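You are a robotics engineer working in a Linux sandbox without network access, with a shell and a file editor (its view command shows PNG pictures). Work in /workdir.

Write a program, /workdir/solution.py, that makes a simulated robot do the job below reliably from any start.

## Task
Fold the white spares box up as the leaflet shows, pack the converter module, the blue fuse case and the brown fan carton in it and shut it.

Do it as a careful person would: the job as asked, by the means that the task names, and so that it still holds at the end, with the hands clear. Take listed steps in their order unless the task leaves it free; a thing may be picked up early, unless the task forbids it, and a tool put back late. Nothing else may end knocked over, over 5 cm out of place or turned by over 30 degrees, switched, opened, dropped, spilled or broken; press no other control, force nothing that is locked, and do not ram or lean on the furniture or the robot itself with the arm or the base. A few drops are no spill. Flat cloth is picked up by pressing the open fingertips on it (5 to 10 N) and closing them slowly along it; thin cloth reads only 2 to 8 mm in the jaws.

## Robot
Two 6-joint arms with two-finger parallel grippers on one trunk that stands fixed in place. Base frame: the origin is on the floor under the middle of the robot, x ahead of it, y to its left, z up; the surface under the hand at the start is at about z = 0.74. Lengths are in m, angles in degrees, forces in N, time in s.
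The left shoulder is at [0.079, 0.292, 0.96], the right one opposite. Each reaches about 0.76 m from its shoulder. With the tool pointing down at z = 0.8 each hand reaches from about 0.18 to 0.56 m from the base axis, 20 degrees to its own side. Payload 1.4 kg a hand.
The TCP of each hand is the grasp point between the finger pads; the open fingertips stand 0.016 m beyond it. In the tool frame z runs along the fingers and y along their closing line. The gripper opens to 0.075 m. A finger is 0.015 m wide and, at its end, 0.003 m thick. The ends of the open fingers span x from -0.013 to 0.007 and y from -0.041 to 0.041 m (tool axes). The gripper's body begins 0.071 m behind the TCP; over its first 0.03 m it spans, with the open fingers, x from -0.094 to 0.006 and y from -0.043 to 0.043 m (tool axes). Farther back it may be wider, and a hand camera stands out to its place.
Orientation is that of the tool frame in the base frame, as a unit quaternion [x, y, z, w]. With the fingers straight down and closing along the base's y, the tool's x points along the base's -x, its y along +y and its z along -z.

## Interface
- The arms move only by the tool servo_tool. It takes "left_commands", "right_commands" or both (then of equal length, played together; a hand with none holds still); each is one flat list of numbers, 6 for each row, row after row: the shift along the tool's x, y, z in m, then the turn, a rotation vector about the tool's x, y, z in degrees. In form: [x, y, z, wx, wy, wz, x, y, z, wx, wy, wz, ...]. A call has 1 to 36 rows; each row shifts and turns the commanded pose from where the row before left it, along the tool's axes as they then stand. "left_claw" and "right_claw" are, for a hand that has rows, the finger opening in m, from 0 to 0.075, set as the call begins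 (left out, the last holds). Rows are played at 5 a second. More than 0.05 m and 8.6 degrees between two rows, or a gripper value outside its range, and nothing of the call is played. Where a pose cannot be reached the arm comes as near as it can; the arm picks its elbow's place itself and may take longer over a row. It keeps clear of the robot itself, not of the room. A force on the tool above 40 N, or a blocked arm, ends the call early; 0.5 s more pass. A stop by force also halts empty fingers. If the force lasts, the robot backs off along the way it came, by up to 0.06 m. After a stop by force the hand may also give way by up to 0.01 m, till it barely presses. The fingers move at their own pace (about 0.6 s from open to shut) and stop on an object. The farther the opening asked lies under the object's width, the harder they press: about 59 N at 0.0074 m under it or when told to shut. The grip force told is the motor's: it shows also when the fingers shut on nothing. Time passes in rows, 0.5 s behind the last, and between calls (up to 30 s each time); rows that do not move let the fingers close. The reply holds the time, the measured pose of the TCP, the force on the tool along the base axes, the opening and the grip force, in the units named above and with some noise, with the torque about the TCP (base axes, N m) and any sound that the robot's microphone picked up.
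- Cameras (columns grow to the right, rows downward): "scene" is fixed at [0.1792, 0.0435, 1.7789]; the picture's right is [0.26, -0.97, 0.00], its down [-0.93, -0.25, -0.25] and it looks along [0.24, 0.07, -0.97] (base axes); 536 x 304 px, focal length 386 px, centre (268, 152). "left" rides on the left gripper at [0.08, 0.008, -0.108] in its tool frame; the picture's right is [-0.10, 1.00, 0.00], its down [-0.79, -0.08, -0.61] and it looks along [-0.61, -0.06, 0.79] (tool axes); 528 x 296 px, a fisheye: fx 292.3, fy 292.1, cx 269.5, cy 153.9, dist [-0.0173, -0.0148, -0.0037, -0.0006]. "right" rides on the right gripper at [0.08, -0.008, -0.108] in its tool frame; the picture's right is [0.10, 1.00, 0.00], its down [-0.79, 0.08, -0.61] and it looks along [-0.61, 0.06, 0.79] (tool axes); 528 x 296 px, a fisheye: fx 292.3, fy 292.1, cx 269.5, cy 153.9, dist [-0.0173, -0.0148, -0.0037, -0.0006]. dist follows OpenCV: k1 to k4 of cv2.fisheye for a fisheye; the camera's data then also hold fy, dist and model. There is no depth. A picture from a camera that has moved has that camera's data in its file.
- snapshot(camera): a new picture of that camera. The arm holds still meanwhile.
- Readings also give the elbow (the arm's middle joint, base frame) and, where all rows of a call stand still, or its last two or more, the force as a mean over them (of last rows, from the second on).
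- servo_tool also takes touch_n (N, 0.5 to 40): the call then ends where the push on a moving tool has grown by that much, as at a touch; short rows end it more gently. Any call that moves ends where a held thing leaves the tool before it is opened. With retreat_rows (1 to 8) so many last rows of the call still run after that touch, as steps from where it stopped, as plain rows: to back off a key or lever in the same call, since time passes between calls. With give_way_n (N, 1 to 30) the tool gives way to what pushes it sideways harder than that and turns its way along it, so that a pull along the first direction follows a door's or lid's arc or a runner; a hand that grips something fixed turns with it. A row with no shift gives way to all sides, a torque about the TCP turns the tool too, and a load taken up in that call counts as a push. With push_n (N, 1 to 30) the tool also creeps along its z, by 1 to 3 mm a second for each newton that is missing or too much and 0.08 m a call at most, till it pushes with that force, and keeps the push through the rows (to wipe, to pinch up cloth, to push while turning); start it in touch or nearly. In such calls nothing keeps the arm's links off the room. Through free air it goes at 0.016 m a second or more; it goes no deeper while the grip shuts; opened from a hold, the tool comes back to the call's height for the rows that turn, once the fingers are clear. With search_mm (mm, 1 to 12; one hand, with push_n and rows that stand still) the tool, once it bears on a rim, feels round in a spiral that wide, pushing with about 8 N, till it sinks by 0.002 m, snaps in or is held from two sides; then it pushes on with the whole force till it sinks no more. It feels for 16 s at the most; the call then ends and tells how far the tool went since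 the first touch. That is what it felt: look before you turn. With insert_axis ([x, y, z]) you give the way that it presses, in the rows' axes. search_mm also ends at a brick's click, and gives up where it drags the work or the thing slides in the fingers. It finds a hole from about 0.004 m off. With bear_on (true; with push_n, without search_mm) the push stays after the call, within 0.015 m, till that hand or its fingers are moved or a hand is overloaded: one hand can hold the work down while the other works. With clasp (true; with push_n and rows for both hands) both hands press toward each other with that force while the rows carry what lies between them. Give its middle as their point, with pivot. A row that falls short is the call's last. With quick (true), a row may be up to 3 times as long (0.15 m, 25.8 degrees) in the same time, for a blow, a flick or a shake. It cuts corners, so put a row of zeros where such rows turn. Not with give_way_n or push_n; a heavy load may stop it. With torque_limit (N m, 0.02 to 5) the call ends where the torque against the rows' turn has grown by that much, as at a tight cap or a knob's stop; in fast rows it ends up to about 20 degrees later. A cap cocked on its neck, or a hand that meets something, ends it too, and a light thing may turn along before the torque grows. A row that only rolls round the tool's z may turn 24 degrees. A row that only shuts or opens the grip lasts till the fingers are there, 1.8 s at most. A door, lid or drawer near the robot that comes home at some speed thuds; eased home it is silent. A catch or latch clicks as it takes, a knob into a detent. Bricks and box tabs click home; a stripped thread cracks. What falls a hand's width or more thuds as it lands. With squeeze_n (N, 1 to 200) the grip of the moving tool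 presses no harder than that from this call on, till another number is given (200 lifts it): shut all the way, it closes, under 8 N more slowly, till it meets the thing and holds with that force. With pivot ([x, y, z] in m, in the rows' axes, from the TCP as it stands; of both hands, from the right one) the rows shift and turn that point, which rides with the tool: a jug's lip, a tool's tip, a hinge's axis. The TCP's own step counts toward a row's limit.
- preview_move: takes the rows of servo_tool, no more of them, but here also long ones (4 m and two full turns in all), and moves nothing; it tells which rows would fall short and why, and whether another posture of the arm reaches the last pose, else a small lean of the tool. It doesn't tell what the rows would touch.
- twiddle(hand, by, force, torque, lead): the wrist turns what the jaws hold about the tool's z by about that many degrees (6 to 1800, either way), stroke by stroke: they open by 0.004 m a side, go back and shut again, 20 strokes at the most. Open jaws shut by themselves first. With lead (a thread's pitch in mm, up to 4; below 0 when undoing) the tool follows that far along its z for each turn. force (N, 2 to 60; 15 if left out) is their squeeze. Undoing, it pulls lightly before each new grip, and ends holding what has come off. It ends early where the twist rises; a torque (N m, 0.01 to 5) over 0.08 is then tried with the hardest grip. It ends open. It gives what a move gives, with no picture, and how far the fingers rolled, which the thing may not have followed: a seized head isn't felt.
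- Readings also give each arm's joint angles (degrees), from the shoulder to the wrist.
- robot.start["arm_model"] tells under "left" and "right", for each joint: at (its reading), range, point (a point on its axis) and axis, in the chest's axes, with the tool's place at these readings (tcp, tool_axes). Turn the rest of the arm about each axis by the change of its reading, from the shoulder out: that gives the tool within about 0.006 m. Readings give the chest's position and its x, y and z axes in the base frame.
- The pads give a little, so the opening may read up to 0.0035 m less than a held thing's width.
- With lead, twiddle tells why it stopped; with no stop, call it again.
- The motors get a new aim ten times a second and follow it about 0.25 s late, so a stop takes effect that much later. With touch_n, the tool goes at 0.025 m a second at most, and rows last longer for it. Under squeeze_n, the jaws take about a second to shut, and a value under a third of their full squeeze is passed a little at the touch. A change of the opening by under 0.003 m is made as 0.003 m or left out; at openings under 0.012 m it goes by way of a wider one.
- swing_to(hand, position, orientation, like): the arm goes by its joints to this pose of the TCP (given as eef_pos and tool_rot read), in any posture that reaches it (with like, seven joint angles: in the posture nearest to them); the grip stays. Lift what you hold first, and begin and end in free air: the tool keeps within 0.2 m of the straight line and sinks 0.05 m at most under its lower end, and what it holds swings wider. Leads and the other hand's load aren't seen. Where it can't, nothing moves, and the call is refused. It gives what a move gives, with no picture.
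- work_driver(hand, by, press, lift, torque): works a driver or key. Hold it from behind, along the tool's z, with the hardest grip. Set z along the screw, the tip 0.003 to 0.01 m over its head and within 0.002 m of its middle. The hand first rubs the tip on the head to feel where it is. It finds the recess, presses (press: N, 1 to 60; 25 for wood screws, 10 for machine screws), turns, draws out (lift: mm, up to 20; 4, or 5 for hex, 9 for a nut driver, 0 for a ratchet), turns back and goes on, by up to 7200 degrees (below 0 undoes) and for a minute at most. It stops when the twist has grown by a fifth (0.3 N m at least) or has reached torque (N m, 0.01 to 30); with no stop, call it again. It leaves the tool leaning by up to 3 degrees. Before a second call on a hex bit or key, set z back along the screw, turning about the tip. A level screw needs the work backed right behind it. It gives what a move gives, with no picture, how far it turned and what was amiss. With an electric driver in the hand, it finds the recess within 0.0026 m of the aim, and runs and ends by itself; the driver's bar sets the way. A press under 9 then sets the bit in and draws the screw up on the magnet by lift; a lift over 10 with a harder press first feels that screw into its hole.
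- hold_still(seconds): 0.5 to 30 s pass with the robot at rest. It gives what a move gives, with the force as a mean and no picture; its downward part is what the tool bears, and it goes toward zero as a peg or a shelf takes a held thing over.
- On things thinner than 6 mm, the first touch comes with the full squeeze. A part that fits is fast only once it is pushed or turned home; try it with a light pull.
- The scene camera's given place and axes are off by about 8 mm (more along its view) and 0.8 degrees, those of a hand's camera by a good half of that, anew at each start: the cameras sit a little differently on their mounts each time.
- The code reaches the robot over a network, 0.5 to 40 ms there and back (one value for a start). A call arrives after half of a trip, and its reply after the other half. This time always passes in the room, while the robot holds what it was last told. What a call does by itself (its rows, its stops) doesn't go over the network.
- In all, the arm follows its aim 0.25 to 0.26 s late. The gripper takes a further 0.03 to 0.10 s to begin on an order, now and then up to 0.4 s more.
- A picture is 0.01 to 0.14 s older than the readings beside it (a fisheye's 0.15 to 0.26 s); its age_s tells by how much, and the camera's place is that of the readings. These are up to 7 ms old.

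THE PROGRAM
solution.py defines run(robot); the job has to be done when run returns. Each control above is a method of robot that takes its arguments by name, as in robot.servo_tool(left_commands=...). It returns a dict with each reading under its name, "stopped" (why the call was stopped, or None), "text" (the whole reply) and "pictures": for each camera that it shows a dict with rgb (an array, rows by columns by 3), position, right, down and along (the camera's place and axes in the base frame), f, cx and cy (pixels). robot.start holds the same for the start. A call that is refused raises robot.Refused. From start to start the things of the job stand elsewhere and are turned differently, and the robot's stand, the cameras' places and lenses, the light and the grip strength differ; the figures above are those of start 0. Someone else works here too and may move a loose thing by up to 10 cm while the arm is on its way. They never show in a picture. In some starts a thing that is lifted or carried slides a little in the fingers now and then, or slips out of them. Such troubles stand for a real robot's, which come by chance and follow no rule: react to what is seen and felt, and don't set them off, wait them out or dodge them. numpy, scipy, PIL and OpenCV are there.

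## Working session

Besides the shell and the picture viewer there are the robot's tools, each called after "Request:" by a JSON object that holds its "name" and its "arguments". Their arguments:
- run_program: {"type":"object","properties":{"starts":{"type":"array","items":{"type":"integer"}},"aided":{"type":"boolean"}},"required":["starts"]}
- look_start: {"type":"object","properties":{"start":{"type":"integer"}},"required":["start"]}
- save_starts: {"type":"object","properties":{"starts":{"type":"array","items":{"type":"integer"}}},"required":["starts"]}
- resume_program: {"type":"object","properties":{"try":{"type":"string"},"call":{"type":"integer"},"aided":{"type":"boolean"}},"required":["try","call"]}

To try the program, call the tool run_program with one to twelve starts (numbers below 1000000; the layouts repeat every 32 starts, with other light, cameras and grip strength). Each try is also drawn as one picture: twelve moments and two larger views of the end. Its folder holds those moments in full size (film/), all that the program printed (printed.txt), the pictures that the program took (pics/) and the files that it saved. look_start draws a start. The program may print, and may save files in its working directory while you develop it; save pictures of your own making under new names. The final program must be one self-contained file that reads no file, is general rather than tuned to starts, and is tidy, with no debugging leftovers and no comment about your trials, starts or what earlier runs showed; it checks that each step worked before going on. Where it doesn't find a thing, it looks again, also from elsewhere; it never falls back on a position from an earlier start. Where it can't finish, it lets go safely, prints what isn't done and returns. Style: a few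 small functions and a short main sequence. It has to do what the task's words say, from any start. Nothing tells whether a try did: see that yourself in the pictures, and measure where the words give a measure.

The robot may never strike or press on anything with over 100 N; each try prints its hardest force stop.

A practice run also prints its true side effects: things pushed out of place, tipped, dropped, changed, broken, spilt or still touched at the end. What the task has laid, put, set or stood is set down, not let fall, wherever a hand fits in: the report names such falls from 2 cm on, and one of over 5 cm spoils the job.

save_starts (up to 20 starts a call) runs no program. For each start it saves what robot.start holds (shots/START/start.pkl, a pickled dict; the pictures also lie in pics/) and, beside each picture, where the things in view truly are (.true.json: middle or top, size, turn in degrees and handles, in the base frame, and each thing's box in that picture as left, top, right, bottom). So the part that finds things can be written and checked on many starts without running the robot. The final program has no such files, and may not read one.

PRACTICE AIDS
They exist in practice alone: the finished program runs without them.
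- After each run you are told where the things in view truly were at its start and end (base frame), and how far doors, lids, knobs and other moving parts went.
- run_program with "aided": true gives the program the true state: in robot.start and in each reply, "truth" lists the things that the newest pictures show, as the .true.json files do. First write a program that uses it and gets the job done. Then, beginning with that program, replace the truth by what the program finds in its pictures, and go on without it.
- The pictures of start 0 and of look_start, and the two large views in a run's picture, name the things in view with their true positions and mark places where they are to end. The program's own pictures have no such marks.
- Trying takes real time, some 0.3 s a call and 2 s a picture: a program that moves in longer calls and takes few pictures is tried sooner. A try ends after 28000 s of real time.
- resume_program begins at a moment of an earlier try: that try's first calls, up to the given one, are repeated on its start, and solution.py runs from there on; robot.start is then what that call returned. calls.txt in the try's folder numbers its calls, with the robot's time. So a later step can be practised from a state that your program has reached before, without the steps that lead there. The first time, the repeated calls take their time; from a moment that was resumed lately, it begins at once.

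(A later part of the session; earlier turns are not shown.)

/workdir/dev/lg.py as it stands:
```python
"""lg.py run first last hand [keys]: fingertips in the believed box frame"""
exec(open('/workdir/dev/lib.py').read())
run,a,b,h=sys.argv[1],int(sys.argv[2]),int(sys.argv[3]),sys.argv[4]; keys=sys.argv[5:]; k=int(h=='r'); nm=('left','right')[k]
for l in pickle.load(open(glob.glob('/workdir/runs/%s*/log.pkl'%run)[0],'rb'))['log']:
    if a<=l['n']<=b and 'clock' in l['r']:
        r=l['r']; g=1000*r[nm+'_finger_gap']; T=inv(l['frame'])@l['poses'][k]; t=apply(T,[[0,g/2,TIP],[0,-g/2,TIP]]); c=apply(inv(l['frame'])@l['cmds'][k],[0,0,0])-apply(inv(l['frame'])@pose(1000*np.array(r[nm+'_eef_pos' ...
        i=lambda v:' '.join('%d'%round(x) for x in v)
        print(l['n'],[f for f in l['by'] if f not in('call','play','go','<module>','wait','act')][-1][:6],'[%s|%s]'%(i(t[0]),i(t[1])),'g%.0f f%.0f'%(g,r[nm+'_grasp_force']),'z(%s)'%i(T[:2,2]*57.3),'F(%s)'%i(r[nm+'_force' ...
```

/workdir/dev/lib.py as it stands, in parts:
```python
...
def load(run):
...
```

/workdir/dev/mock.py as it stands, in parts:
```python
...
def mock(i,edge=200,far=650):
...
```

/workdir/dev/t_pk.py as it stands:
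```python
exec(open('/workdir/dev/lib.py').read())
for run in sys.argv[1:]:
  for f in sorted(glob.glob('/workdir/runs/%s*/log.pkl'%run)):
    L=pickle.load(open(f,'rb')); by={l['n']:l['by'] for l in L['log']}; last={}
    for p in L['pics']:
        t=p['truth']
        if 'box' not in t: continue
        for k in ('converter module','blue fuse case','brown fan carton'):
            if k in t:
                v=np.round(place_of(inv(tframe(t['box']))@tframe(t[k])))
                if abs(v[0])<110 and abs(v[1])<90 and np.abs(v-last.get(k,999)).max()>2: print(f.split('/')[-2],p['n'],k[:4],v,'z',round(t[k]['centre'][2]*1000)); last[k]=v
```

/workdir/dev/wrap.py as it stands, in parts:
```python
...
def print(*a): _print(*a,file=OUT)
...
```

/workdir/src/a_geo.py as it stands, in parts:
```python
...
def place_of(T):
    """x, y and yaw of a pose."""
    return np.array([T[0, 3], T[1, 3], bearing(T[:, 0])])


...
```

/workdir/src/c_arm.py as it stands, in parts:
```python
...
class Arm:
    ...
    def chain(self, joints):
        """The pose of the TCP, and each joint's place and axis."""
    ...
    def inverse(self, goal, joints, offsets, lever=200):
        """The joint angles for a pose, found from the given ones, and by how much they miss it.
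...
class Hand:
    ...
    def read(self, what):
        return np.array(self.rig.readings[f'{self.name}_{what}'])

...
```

```bash
cd /workdir; python dev/lg.py 099_start0 963 992 r bw lid ebR ebL | cut -c1-110; python dev/t_pk.py 099; sed -n '/^## 963/,/^## 1160/p' runs/099_start0/out.txt | cut -c1-200
```

```text
964 travel [44 -139 92|76 -206 92] g75 f0 z(10 5) F(0 0 1) lag4 bw27 ebR85 ebL84 
966 travel [85 -127 83|146 -171 83] g75 f0 z(8 11) F(-1 -1 0) lag2 bw27 ebR85 ebL84 
968 settle [111 -105 32|163 -143 32] g64 f0 z(8 11) F(-7 -3 0) lag3 bw27 ebR85 ebL84 
969 settle [110 -105 30|161 -142 29] g64 f0 z(7 11) F(-3 -2 0) lag3 bw27 ebR85 ebL84 
970 pick_u [110 -103 11|162 -141 10] g64 f0 z(7 11) F(1 0 0) lag6 bw27 ebR85 ebL84 
971 pick_u [120 -113 5|147 -133 4] g34 f22 z(7 11) F(-2 0 0) lag1 bw27 ebR85 ebL84 
972 pick_u [118 -114 28|145 -134 28] g34 f22 z(6 10) F(4 1 -1) lag9 bw27 ebR85 ebL84 
973 travel [40 53 87|40 19 87] g34 f22 z(14 0) F(2 2 -1) lag0 bw27 lid9 ebR85 ebL84 
975 settle [18 32 41|18 -1 43] g34 f22 z(10 -4) F(-21 -20 -5) lag44 bw27 lid9 ebR85 ebL84 
976 settle [10 23 22|11 -10 25] g34 f22 z(8 -6) F(2 4 -1) lag72 bw27 lid9 ebR85 ebL84 STOP
977 settle [10 22 18|10 -11 22] g34 f22 z(8 -6) F(-4 -3 -2) lag69 bw27 lid9 ebR85 ebL84 STOP
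978 settle [18 26 44|18 -7 47] g34 f22 z(10 -5) F(4 2 -1) lag26 bw27 lid9 ebR85 ebL84 STOP
979 settle [15 25 41|15 -8 43] g34 f21 z(9 -5) F(-15 -14 -6) lag12 bw27 lid9 ebR85 ebL84 
980 settle [9 18 9|9 -15 13] g34 f23 z(7 -7) F(-10 -9 4) lag11 bw27 lid9 ebR85 ebL84 
981 settle [8 19 9|8 -14 13] g34 f22 z(7 -7) F(2 2 1) lag27 bw27 lid9 ebR85 ebL84 STOP
982 settle [34 46 12|34 12 13] g34 f22 z(13 -1) F(-18 -19 5) lag13 bw27 lid9 ebR85 ebL84 
983 settle [26 38 -2|26 4 0] g34 f21 z(11 -3) F(-8 -7 3) lag24 bw27 lid9 ebR85 ebL84 
984 settle [26 39 0|26 5 2] g34 f22 z(11 -3) F(2 3 -2) lag33 bw27 lid9 ebR85 ebL84 STOP
985 put_in [48 60 10|48 27 9] g34 f21 z(15 2) F(-1 -1 2) lag15 bw27 lid9 ebR85 ebL84 
986 put_in [51 70 10|52 25 8] g44 f0 z(16 3) F(4 3 -1) lag6 bw27 lid9 ebR85 ebL84 STOP
987 lift [48 63 104|48 19 100] g44 f0 z(17 4) F(-6 -6 -2) lag5 bw27 lid9 ebR85 ebL84 
988 travel [-41 2 102|12 -51 102] g75 f0 z(10 11) F(0 1 1) lag18 bw27 lid9 ebR85 ebL84 
989 realig [-45 -2 90|9 -54 90] g75 f0 z(9 9) F(0 0 0) lag5 bw27 lid9 ebR85 ebL84 
990 realig [-45 -2 91|8 -54 90] g75 f0 z(9 9) F(1 1 1) lag5 bw27 lid9 ebR85 ebL84 
099_start0 974 conv [  31.   31. -180.] z 827
099_start0 991 conv [ 47.  45. 178.] z 752
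099_start0 1006 conv [  27.   36. -179.] z 826
099_start0 1018 conv [ 44.  33. 178.] z 752
099_start0 1030 conv [ 31.  34. 179.] z 829
099_start0 1041 conv [ 27.  34. 180.] z 752
099_start0 1053 conv [ 30.  35. 180.] z 831
099_start0 1062 conv [ 31.  31. 179.] z 752
099_start0 1074 blue [ 33. -26. 179.] z 827
099_start0 1100 blue [ 36. -24. 179.] z 833
099_start0 1110 blue [ 30. -27. 179.] z 752
099_start0 1149 brow [-49.  -1.  91.] z 826
099_start0 1159 brow [-51.   2.  91.] z 752
099_start0 1244 conv [ 31.  21. 167.] z 752
099_start0 1244 blue [ 29. -30. 174.] z 752
099_start0 1244 brow [-46.  -2.  93.] z 752
099_start12 1089 conv [ 39.  32. 180.] z 827
099_start12 1110 blue [ 34. -28.  -1.] z 831
099_start12 1121 blue [ 35. -24.   0.] z 752
099_start12 1133 brow [-46.   4. -92.] z 825
099_start12 1144 brow [-52.   6. -90.] z 752
099_start12 1226 conv [  39.   35. -180.] z 752
099_start28 1051 conv [38. 35.  0.] z 817
099_start28 1073 blue [  35.  -24. -180.] z 826
099_start28 1093 brow [ -50.    1. -180.] z 823
099_start28 1102 brow [ -51.    6. -179.] z 752
099_start6 1136 conv [  46.   30. -179.] z 818
099_start6 1151 conv [  45.   35. -180.] z 752
099_start6 1163 blue [  33.  -27. -180.] z 824
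099_start6 1173 blue [  35.  -24. -180.] z 752
099_start6 1185 brow [-46.   3.  89.] z 823
099_start6 1194 brow [-52.   4.  91.] z 752
099_start6 1287 conv [ 47.  59. 180.] z 752
099_start6 1287 blue [ 39.  12. 180.] z 752
099_start6 1287 brow [-51.  37.  91.] z 752
099_start6 1379 conv [ 53.  30. 177.] z 752
099_start6 1379 blue [ 41. -17. 177.] z 752
099_start6 1379 brow [-53.  18.  86.] z 752
## 963 raise_lid t=2053 real 1565 wL 91 iw 91 fl 64 wt 88 lid 9 ebL 84 efL 90 fw 90 bw 27 efR 90 wR 92 sL 89 ebR 85 sR 89
976 STOP stopped in row 1 (right hand): the force on the tool passed its limit at 40 N (the readings are from after the stop) ['settle:651', 'go:638', 'play:633']
977 STOP stopped in row 3 (right hand): the force on the tool passed its limit at 40 N (the readings are from after the stop) ['settle:651', 'go:638', 'play:633']
978 STOP stopped in row 2 (right hand): the force on the tool passed its limit at 40 N (the readings are from after the stop) ['settle:651', 'go:638', 'play:633']
981 STOP stopped in row 1 (right hand): the force on the tool passed its limit at 40 N (the readings are from after the stop) ['settle:651', 'go:638', 'play:633']
984 STOP stopped in row 1 (right hand): the force on the tool passed its limit at 40 N (the readings are from after the stop) ['settle:651', 'go:638', 'play:633']
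986 STOP stopped in row 4 (right hand): the force on the tool passed its limit at 40 N (the readings are from after the stop) ['put_in:1540', 'go:638', 'play:633']
## 1160 pack_parts t=2320 real 1775 wL 91 iw 91 fl 64 wt 88 lid 10 ebL 84 efL 90 fw 90 bw 29 efR 90 wR 92 sL 89 ebR 84 sR 90
```

View /workdir/runs/099_start12/film.png

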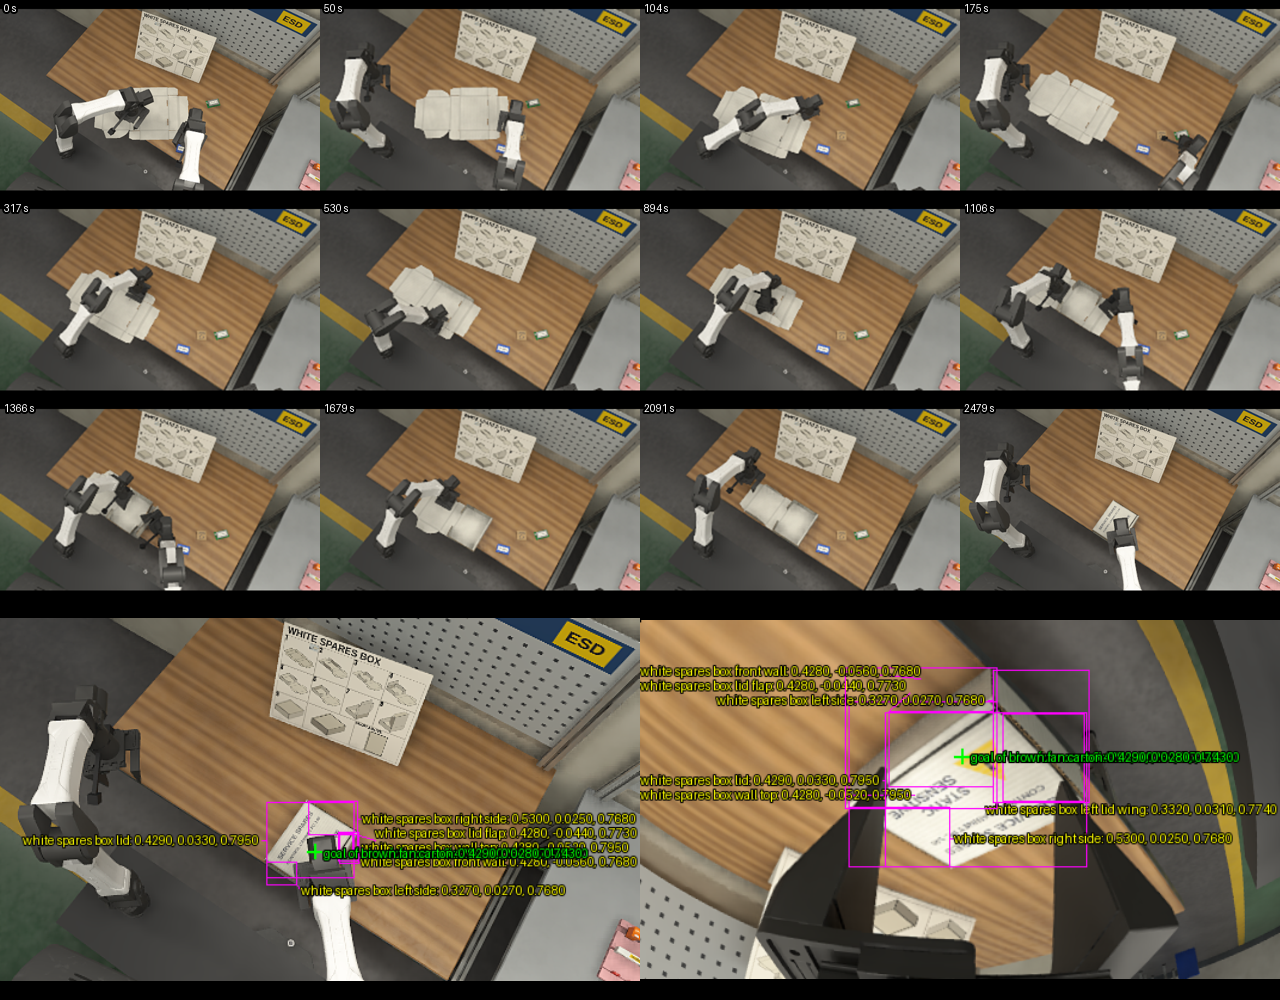

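```bash
cd /workdir; cat > dev/lj.py <<'E'
exec(open('/workdir/dev/lib.py').read())
run,a,b,h=sys.argv[1],int(sys.argv[2]),int(sys.argv[3]),sys.argv[4]; k=int(h=='r'); nm=('left','right')[k]
for l in pickle.load(open(glob.glob('/workdir/runs/%s*/log.pkl'%run)[0],'rb'))['log']:
    if a<=l['n']<=b and 'clock' in l['r']:
        r=l['r']; print(l['n'],np.array(r[nm+'_joint angles'])[JOINTS].round(),np.round(1000*np.array(r[nm+'_eef_pos'])),'cmd',np.round(l['cmds'][k][:3,3]),np.round(r[nm+'_force']),np.round(place_of(l['frame'])),' '.join(k+':'+str(v)[:200] for k,v in r.items() if 'reach' in k))
E
python dev/lj.py 099_start0 972 978 r; python dev/lj.py 099_start0 1005 1012 r; python dev/lj.py 099_start28 1050 1056 r; python - <<'E'
import pickle
s=pickle.load(open('/workdir/shots/0/start.pkl','rb')); print(s['arm_model']['right']['range'])
E
python dev/lj.py 099_start22 536 547 l; python dev/lj.py 099_start22 540 540 r;  python dev/lj.py 099_start6 482 486 l
```

```text
972 [ 23.  63.  51.  49.  84. -23.] [553. -95. 794.] cmd [556. -93. 802.] [ 4.  1. -1.] [416.  23.  -4.] 
973 [ 43.  68.  28.  68. 101.  49.] [465.  79. 853.] cmd [465.  79. 853.] [ 2.  2. -1.] [416.  23.  -4.] 
975 [ 43.  74.  25.  71. 101.  49.] [453.  66. 808.] cmd [472.  81. 845.] [-21. -20.  -5.] [424.  27.  -4.] 
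976 [ 43.  76.  26.  72. 101.  49.] [446.  58. 788.] cmd [474.  81. 851.] [ 2.  4. -1.] [424.  27.  -4.] 
977 [ 43.  74.  29.  70. 101.  49.] [446.  57. 785.] cmd [468.  75. 848.] [-4. -3. -2.] [424.  27.  -4.] 
978 [ 42.  72.  29.  70. 101.  49.] [453.  60. 811.] cmd [457.  64. 837.] [ 4.  2. -1.] [424.  27.  -4.] 
1005 [ 46.  55.  56.  48. 109.  50.] [459.  75. 847.] cmd [461.  77. 856.] [1. 1. 1.] [414.  21.  -4.] 
1007 [ 44.  58.  50.  50. 109.  51.] [477.  73. 848.] cmd [479.  72. 848.] [-4. -4. -1.] [430.  18.  -7.] 
1008 [ 44.  58.  50.  50. 109.  51.] [478.  72. 848.] cmd [480.  71. 847.] [ 0.  1. -0.] [430.  18.  -7.] 
1009 [ 44.  61.  55.  42. 109.  52.] [479.  73. 798.] cmd [480.  72. 795.] [ 1.  0. -0.] [430.  18.  -7.] 
1010 [ 44.  61.  56.  42. 109.  52.] [479.  73. 793.] cmd [481.  72. 794.] [ 4.  4. -2.] [430.  18.  -7.] 
1011 [ 44.  61.  56.  42. 109.  52.] [479.  72. 792.] cmd [481.  72. 795.] [-5. -4.  0.] [430.  18.  -7.] 
1012 [ 44.  61.  56.  41. 109.  52.] [478.  73. 791.] cmd [481.  72. 797.] [ 4.  6. -1.] [430.  18.  -7.] 
1050 [ 47.  58.  49.  53. 106.  47.] [447.  93. 851.] cmd [447.  95. 850.] [-0. -2. -0.] [409.  43.  -3.] 
1052 [ 47.  59.  48.  53. 106.  48.] [447.  93. 845.] cmd [447.  94. 842.] [-1. -1.  0.] [408.  42.  -3.] 
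1053 [ 47.  59.  48.  53. 106.  48.] [446.  94. 840.] cmd [447.  95. 840.] [ 2.  1. -1.] [408.  42.  -3.] 
1054 [ 47.  59.  48.  53. 106.  48.] [447.  93. 840.] cmd [448.  95. 841.] [-2. -2. -2.] [408.  42.  -3.] 
1055 [ 47.  60.  47.  54. 106.  48.] [449.  94. 842.] cmd [449.  96. 842.] [-2. -3. -1.] [408.  42.  -3.] 
1056 [ 47.  62.  53.  45. 106.  48.] [449.  95. 793.] cmd [450.  96. 790.] [ 1.  1. -1.] [408.  42.  -3.] 
[[-148.0, 173.0], [-88.0, 118.0], [0.0, 0.0], [2.0, 175.0], [-88.0, 88.0], [2.0, 178.0], [-118.0, 118.0]]
536 [ 40.  18. 116.  46.  93. -49.] [307. 144. 847.] cmd [306. 144. 844.] [-0.  0.  1.] [414. 267.   3.] 
538 [ 41.  25. 120.  36.  93. -49.] [306. 141. 796.] cmd [304. 141. 793.] [0. 0. 2.] [410. 265.   3.] 
539 [ 41.  25. 120.  36.  92. -48.] [303. 142. 794.] cmd [302. 141. 791.] [-1.  0.  1.] [410. 265.   3.] 
540 [ 40.  27. 118.  36.  92. -50.] [315. 142. 792.] cmd [314. 142. 791.] [-0.  1. -0.] [410. 265.   3.] 
541 [ 38.  28. 116.  36.  93. -41.] [321. 143. 792.] cmd [327. 221. 791.] [-3.  4.  1.] [410. 265.   3.] left hand out of reach, approached as far as the arm can:row 3 (row 3: the arm would meet the other arm; short by 0.004 m and 6.0 degrees)
542 [ 38.  28. 116.  36.  93. -41.] [322. 143. 792.] cmd [321. 143. 792.] [-0. -0.  0.] [410. 265.   3.] 
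543 [ 38.  28. 116.  36.  93. -41.] [322. 143. 792.] cmd [322. 143. 792.] [-1. -0. -1.] [410. 265.   3.] 
544 [ 38.  28. 116.  36.  93. -38.] [323. 144. 792.] cmd [347. 187. 794.] [-0. -2.  0.] [410. 265.   3.] left hand out of reach, approached as far as the arm can:row 1 (row 1: the arm would meet the other arm; short by 0.002 m and 3.0 degrees)
545 [ 37.  28. 116.  36.  93. -38.] [322. 145. 792.] cmd [347. 187. 794.] [-1. -1. -0.] [410. 265.   3.] left hand out of reach, approached as far as the arm can:row 1 (row 1: the arm would meet the other arm; short by 0.004 m and 7.0 degrees)
546 [ 37.  28. 116.  36.  93. -38.] [322. 145. 792.] cmd [341. 186. 856.] [-1.  1.  1.] [410. 265.   3.] left hand out of reach, approached as far as the arm can:row 1 (row 1: the arm would meet the other arm; short by 0.007 m and 7.0 degrees)
540 [ 38.  59.  74.  15.  62. -40.] [471.  90. 759.] cmd [438.  52. 696.] [-1. -1. 12.] [410. 265.   3.] 
482 [ 41.  27. 115.  33.  90. -43.] [325. 112. 794.] cmd [324. 112. 793.] [-2.  1.  0.] [407. 263.   7.] 
483 [ 40.  29. 114.  33.  90. -44.] [335. 113. 793.] cmd [336. 114. 793.] [-1. -0.  1.] [407. 263.   7.] 
484 [ 38.  30. 112.  34.  90. -38.] [341. 115. 793.] cmd [351. 204. 797.] [-1.  1.  0.] [407. 263.   7.] left hand out of reach, approached as far as the arm can:row 2 (row 2: the arm would meet the other arm; short by 0.002 m and 3.0 degrees)
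485 [ 38.  30. 112.  34.  90. -38.] [341. 114. 793.] cmd [341. 115. 793.] [ 0.  0. -1.] [407. 263.   7.] 
486 [ 38.  30. 112.  34.  90. -38.] [341. 114. 793.] cmd [341. 114. 793.] [-1.  0.  0.] [407. 263.   7.] 
```

```bash
cd /workdir; cat > /tmp/a.py <<'E'
exec(open('/workdir/dev/mock.py').read())
m,rig=mock(0); a=rig.right.arm
for j3 in range(0,70,6):
    T,P,A=a.chain(np.array([43,68,j3,68,101,49.])); print(j3,np.linalg.norm(P[3]-P[1]).round(1),np.round(T[:3,3]),np.round(P[2]),np.round(P[3]))
L=pickle.load(open('/workdir/runs/099_start0/log.pkl','rb'))['log']
for l in L:
    if l['n'] in(973,975,976,977,978,979,980):
        q=np.array(l['r']['right_joint angles'])[JOINTS]; print(l['n'],q,a.inverse(l['cmds'][1],q,np.zeros(6)),l['r']['right_elbow'],l['r']['left_elbow'],l['r']['left_eef_pos'])
import collections
c=[]
for f in glob.glob('/workdir/runs/09[49]*/log.pkl'):
    for l in pickle.load(open(f,'rb'))['log']:
        if 'clock' in l['r']:
            for k,nm in enumerate(('left','right')):
                q=l['r'][nm+'_joint angles']
                if q[3]<36 and l['kw'].keys()!=set() or q[3]<36: c.append((f.split('/')[-2],l['n'],nm,round(q[1]),round(q[3]),round(np.linalg.norm(l['r'][nm+'_force'])),round(np.linalg.norm(l['cmds'][k][:3,3]-1000*np.array(l['r'][nm+'_eef_pos']))),l['by'][-5:-2]))
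print(len(c)); [print(x) for x in c[::max(1,len(c)//25)]]
E
python /tmp/a.py
```

```text
0 512.4 [ 511.  122. 1011.] [ 254. -119. 1059.] [ 403.   20. 1206.]
6 515.0 [506. 117. 974.] [ 254. -119. 1059.] [ 414.   30. 1184.]
12 516.1 [498. 110. 939.] [ 254. -119. 1059.] [ 422.   38. 1161.]
18 515.8 [488. 100. 904.] [ 254. -119. 1059.] [ 429.   44. 1136.]
24 514.1 [475.  88. 872.] [ 254. -119. 1059.] [ 434.   49. 1110.]
30 511.0 [459.  74. 841.] [ 254. -119. 1059.] [ 437.   52. 1084.]
36 506.5 [441.  57. 813.] [ 254. -119. 1059.] [ 438.   53. 1058.]
42 500.6 [422.  38. 787.] [ 254. -119. 1059.] [ 437.   52. 1032.]
48 493.3 [400.  18. 764.] [ 254. -119. 1059.] [ 434.   49. 1006.]
54 484.7 [377.  -4. 745.] [ 254. -119. 1059.] [429.  44. 980.]
60 474.7 [352. -27. 729.] [ 254. -119. 1059.] [422.  38. 955.]
66 463.5 [326. -51. 717.] [ 254. -119. 1059.] [413.  29. 932.]
973 [ 43.   67.6  28.3  67.7 101.   48.7] (array([ 43. ,  67.3,  29. ,  67.4, 101.2,  48.9]), np.float64(0.002874594147659347)) [0.253, -0.12, 1.06] [0.1011, 0.332, 1.2219] [0.2691, 0.4697, 1.0021]
975 [ 42.8  74.1  24.9  71.4 101.   48.8] (array([ 42.6,  75.3,  14.8,  73.6, 100.9,  48.8]), np.float64(0.01257975027595)) [0.2609, -0.114, 1.0319] [0.1011, 0.332, 1.2219] [0.2691, 0.4696, 1.0021]
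976 [ 42.7  75.7  26.2  71.6 100.7  48.8] (array([ 42.5,  73. ,  18.1,  71.8, 100.8,  48.9]), np.float64(0.004991118862783919)) [0.263, -0.113, 1.025] [0.1011, 0.332, 1.2219] [0.2692, 0.4698, 1.002]
977 [ 42.7  74.5  29.3  69.7 100.9  48.9] (array([ 42.4,  73.2,  18.1,  73.7, 100.9,  48.9]), np.float64(0.0034850911253444176)) [0.262, -0.114, 1.031] [0.1011, 0.332, 1.2219] [0.2692, 0.4697, 1.002]
978 [ 42.4  71.8  28.7  70.2 101.   48.8] (array([ 42.4,  74.2,  18.1,  76.9, 100.8,  48.8]), np.float64(0.004200314832897908)) [0.2599, -0.1169, 1.042] [0.1011, 0.332, 1.2219] [0.2692, 0.4697, 1.002]
979 [ 42.5  72.4  28.5  70.7 100.8  48.8] (array([ 42.5,  76.7,  18.1,  79.8, 100.7,  48.9]), np.float64(0.0030571821581648916)) [0.2601, -0.1171, 1.04] [0.1011, 0.332, 1.2219] [0.2692, 0.4697, 1.002]
980 [ 42.4  76.4  27.9  70.5 100.8  48.8] (array([ 42.5,  80.1,  22.8,  72.4, 100.8,  48.9]), np.float64(0.003881484770918861)) [0.2639, -0.114, 1.022] [0.1011, 0.332, 1.2219] [0.2692, 0.4697, 1.002]
73
('099_start28', 610, 'right', 62, 23, 6, 38, ['fold_front', 'roll_front', 'travel'])
('099_start6', 17, 'right', 60, 30, 3, 2, ['calibrate', 'view', 'travel'])
('099_start6', 643, 'right', 62, 25, 1, 3, ['fold_front', 'roll_front', 'travel'])
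('099_start6', 1135, 'right', 66, 34, 2, 2, ['pack', 'put_in', 'travel'])
('099_start6', 1138, 'right', 68, 32, 5, 7, ['put_in', 'settle', 'go'])
('099_start6', 1140, 'right', 67, 33, 7, 5, ['put_in', 'settle', 'go'])
('099_start6', 1149, 'right', 70, 20, 2, 6, ['put_in', 'lift', 'go'])
('094_start28', 42, 'left', 71, 32, 2, 2, ['turn_box', 'stroke', 'travel'])
('094_start28', 722, 'right', 60, 28, 5, 18, ['fold_front', 'roll_front', 'travel'])
('094_start28', 798, 'right', 64, 18, 2, 25, ['fold_front', 'roll_front', 'travel'])
('094_start28', 882, 'right', 74, 18, 2, 5, ['settle', 'settle', 'go'])
('094_start28', 884, 'right', 74, 18, 2, 12, ['settle', 'settle', 'go'])
('094_start28', 886, 'right', 78, 15, 1, 2, ['settle', 'settle', 'go'])
('094_start28', 888, 'right', 78, 19, 2, 3, ['roll_front', 'follow', 'go'])
('094_start28', 890, 'right', 81, 12, 1, 2, ['roll_front', 'follow', 'go'])
('094_start28', 892, 'right', 81, 12, 1, 4, ['roll_front', 'follow', 'go'])
('094_start28', 894, 'right', 81, 14, 0, 11, ['roll_front', 'follow', 'go'])
('094_start28', 896, 'right', 83, 16, 3, 10, ['g', 'pinch_home', 'go'])
('094_start28', 898, 'right', 83, 16, 9, 54, ['g', 'pinch_home', 'go'])
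('094_start28', 900, 'right', 82, 20, 16, 83, ['g', 'pinch_home', 'go'])
('094_start28', 902, 'right', 84, 15, 1, 6, ['g', 'pinch_home', 'go'])
('094_start28', 904, 'right', 75, 14, 1, 7, ['pinch_home', 'lift', 'go'])
('099_start0', 973, 'right', 68, 28, 3, 0, ['pack', 'put_in', 'travel'])
('099_start0', 976, 'right', 76, 26, 5, 72, ['put_in', 'settle', 'go'])
('099_start0', 978, 'right', 72, 29, 4, 26, ['put_in', 'settle', 'go'])
('099_start0', 980, 'right', 76, 28, 14, 11, ['put_in', 'settle', 'go'])
('099_start0', 982, 'right', 75, 29, 26, 13, ['put_in', 'settle', 'go'])
('099_start0', 984, 'right', 76, 30, 4, 33, ['put_in', 'settle', 'go'])
('099_start0', 986, 'right', 76, 29, 5, 6, ['pack', 'put_in', 'go'])
('099_start22', 100, 'left', 77, 34, 3, 25, ['turn_box', 'stroke', 'go'])
('099_start22', 118, 'left', 77, 31, 11, 58, ['turn_box', 'stroke', 'go'])
('099_start22', 120, 'left', 78, 28, 7, 49, ['turn_box', 'stroke', 'go'])
('099_start22', 144, 'left', 70, 34, 1, 8, ['turn_box', 'stroke', 'travel'])
('094_start6', 61, 'left', 72, 33, 5, 12, ['turn_box', 'stroke', 'travel'])
('099_start7', 658, 'right', 59, 32, 2, 4, ['fold_front', 'roll_front', 'travel'])
('094_start7', 40, 'left', 71, 36, 1, 4, ['turn_box', 'stroke', 'travel'])
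('094_start7', 571, 'right', 60, 30, 2, 2, ['fold_front', 'roll_front', 'travel'])
```

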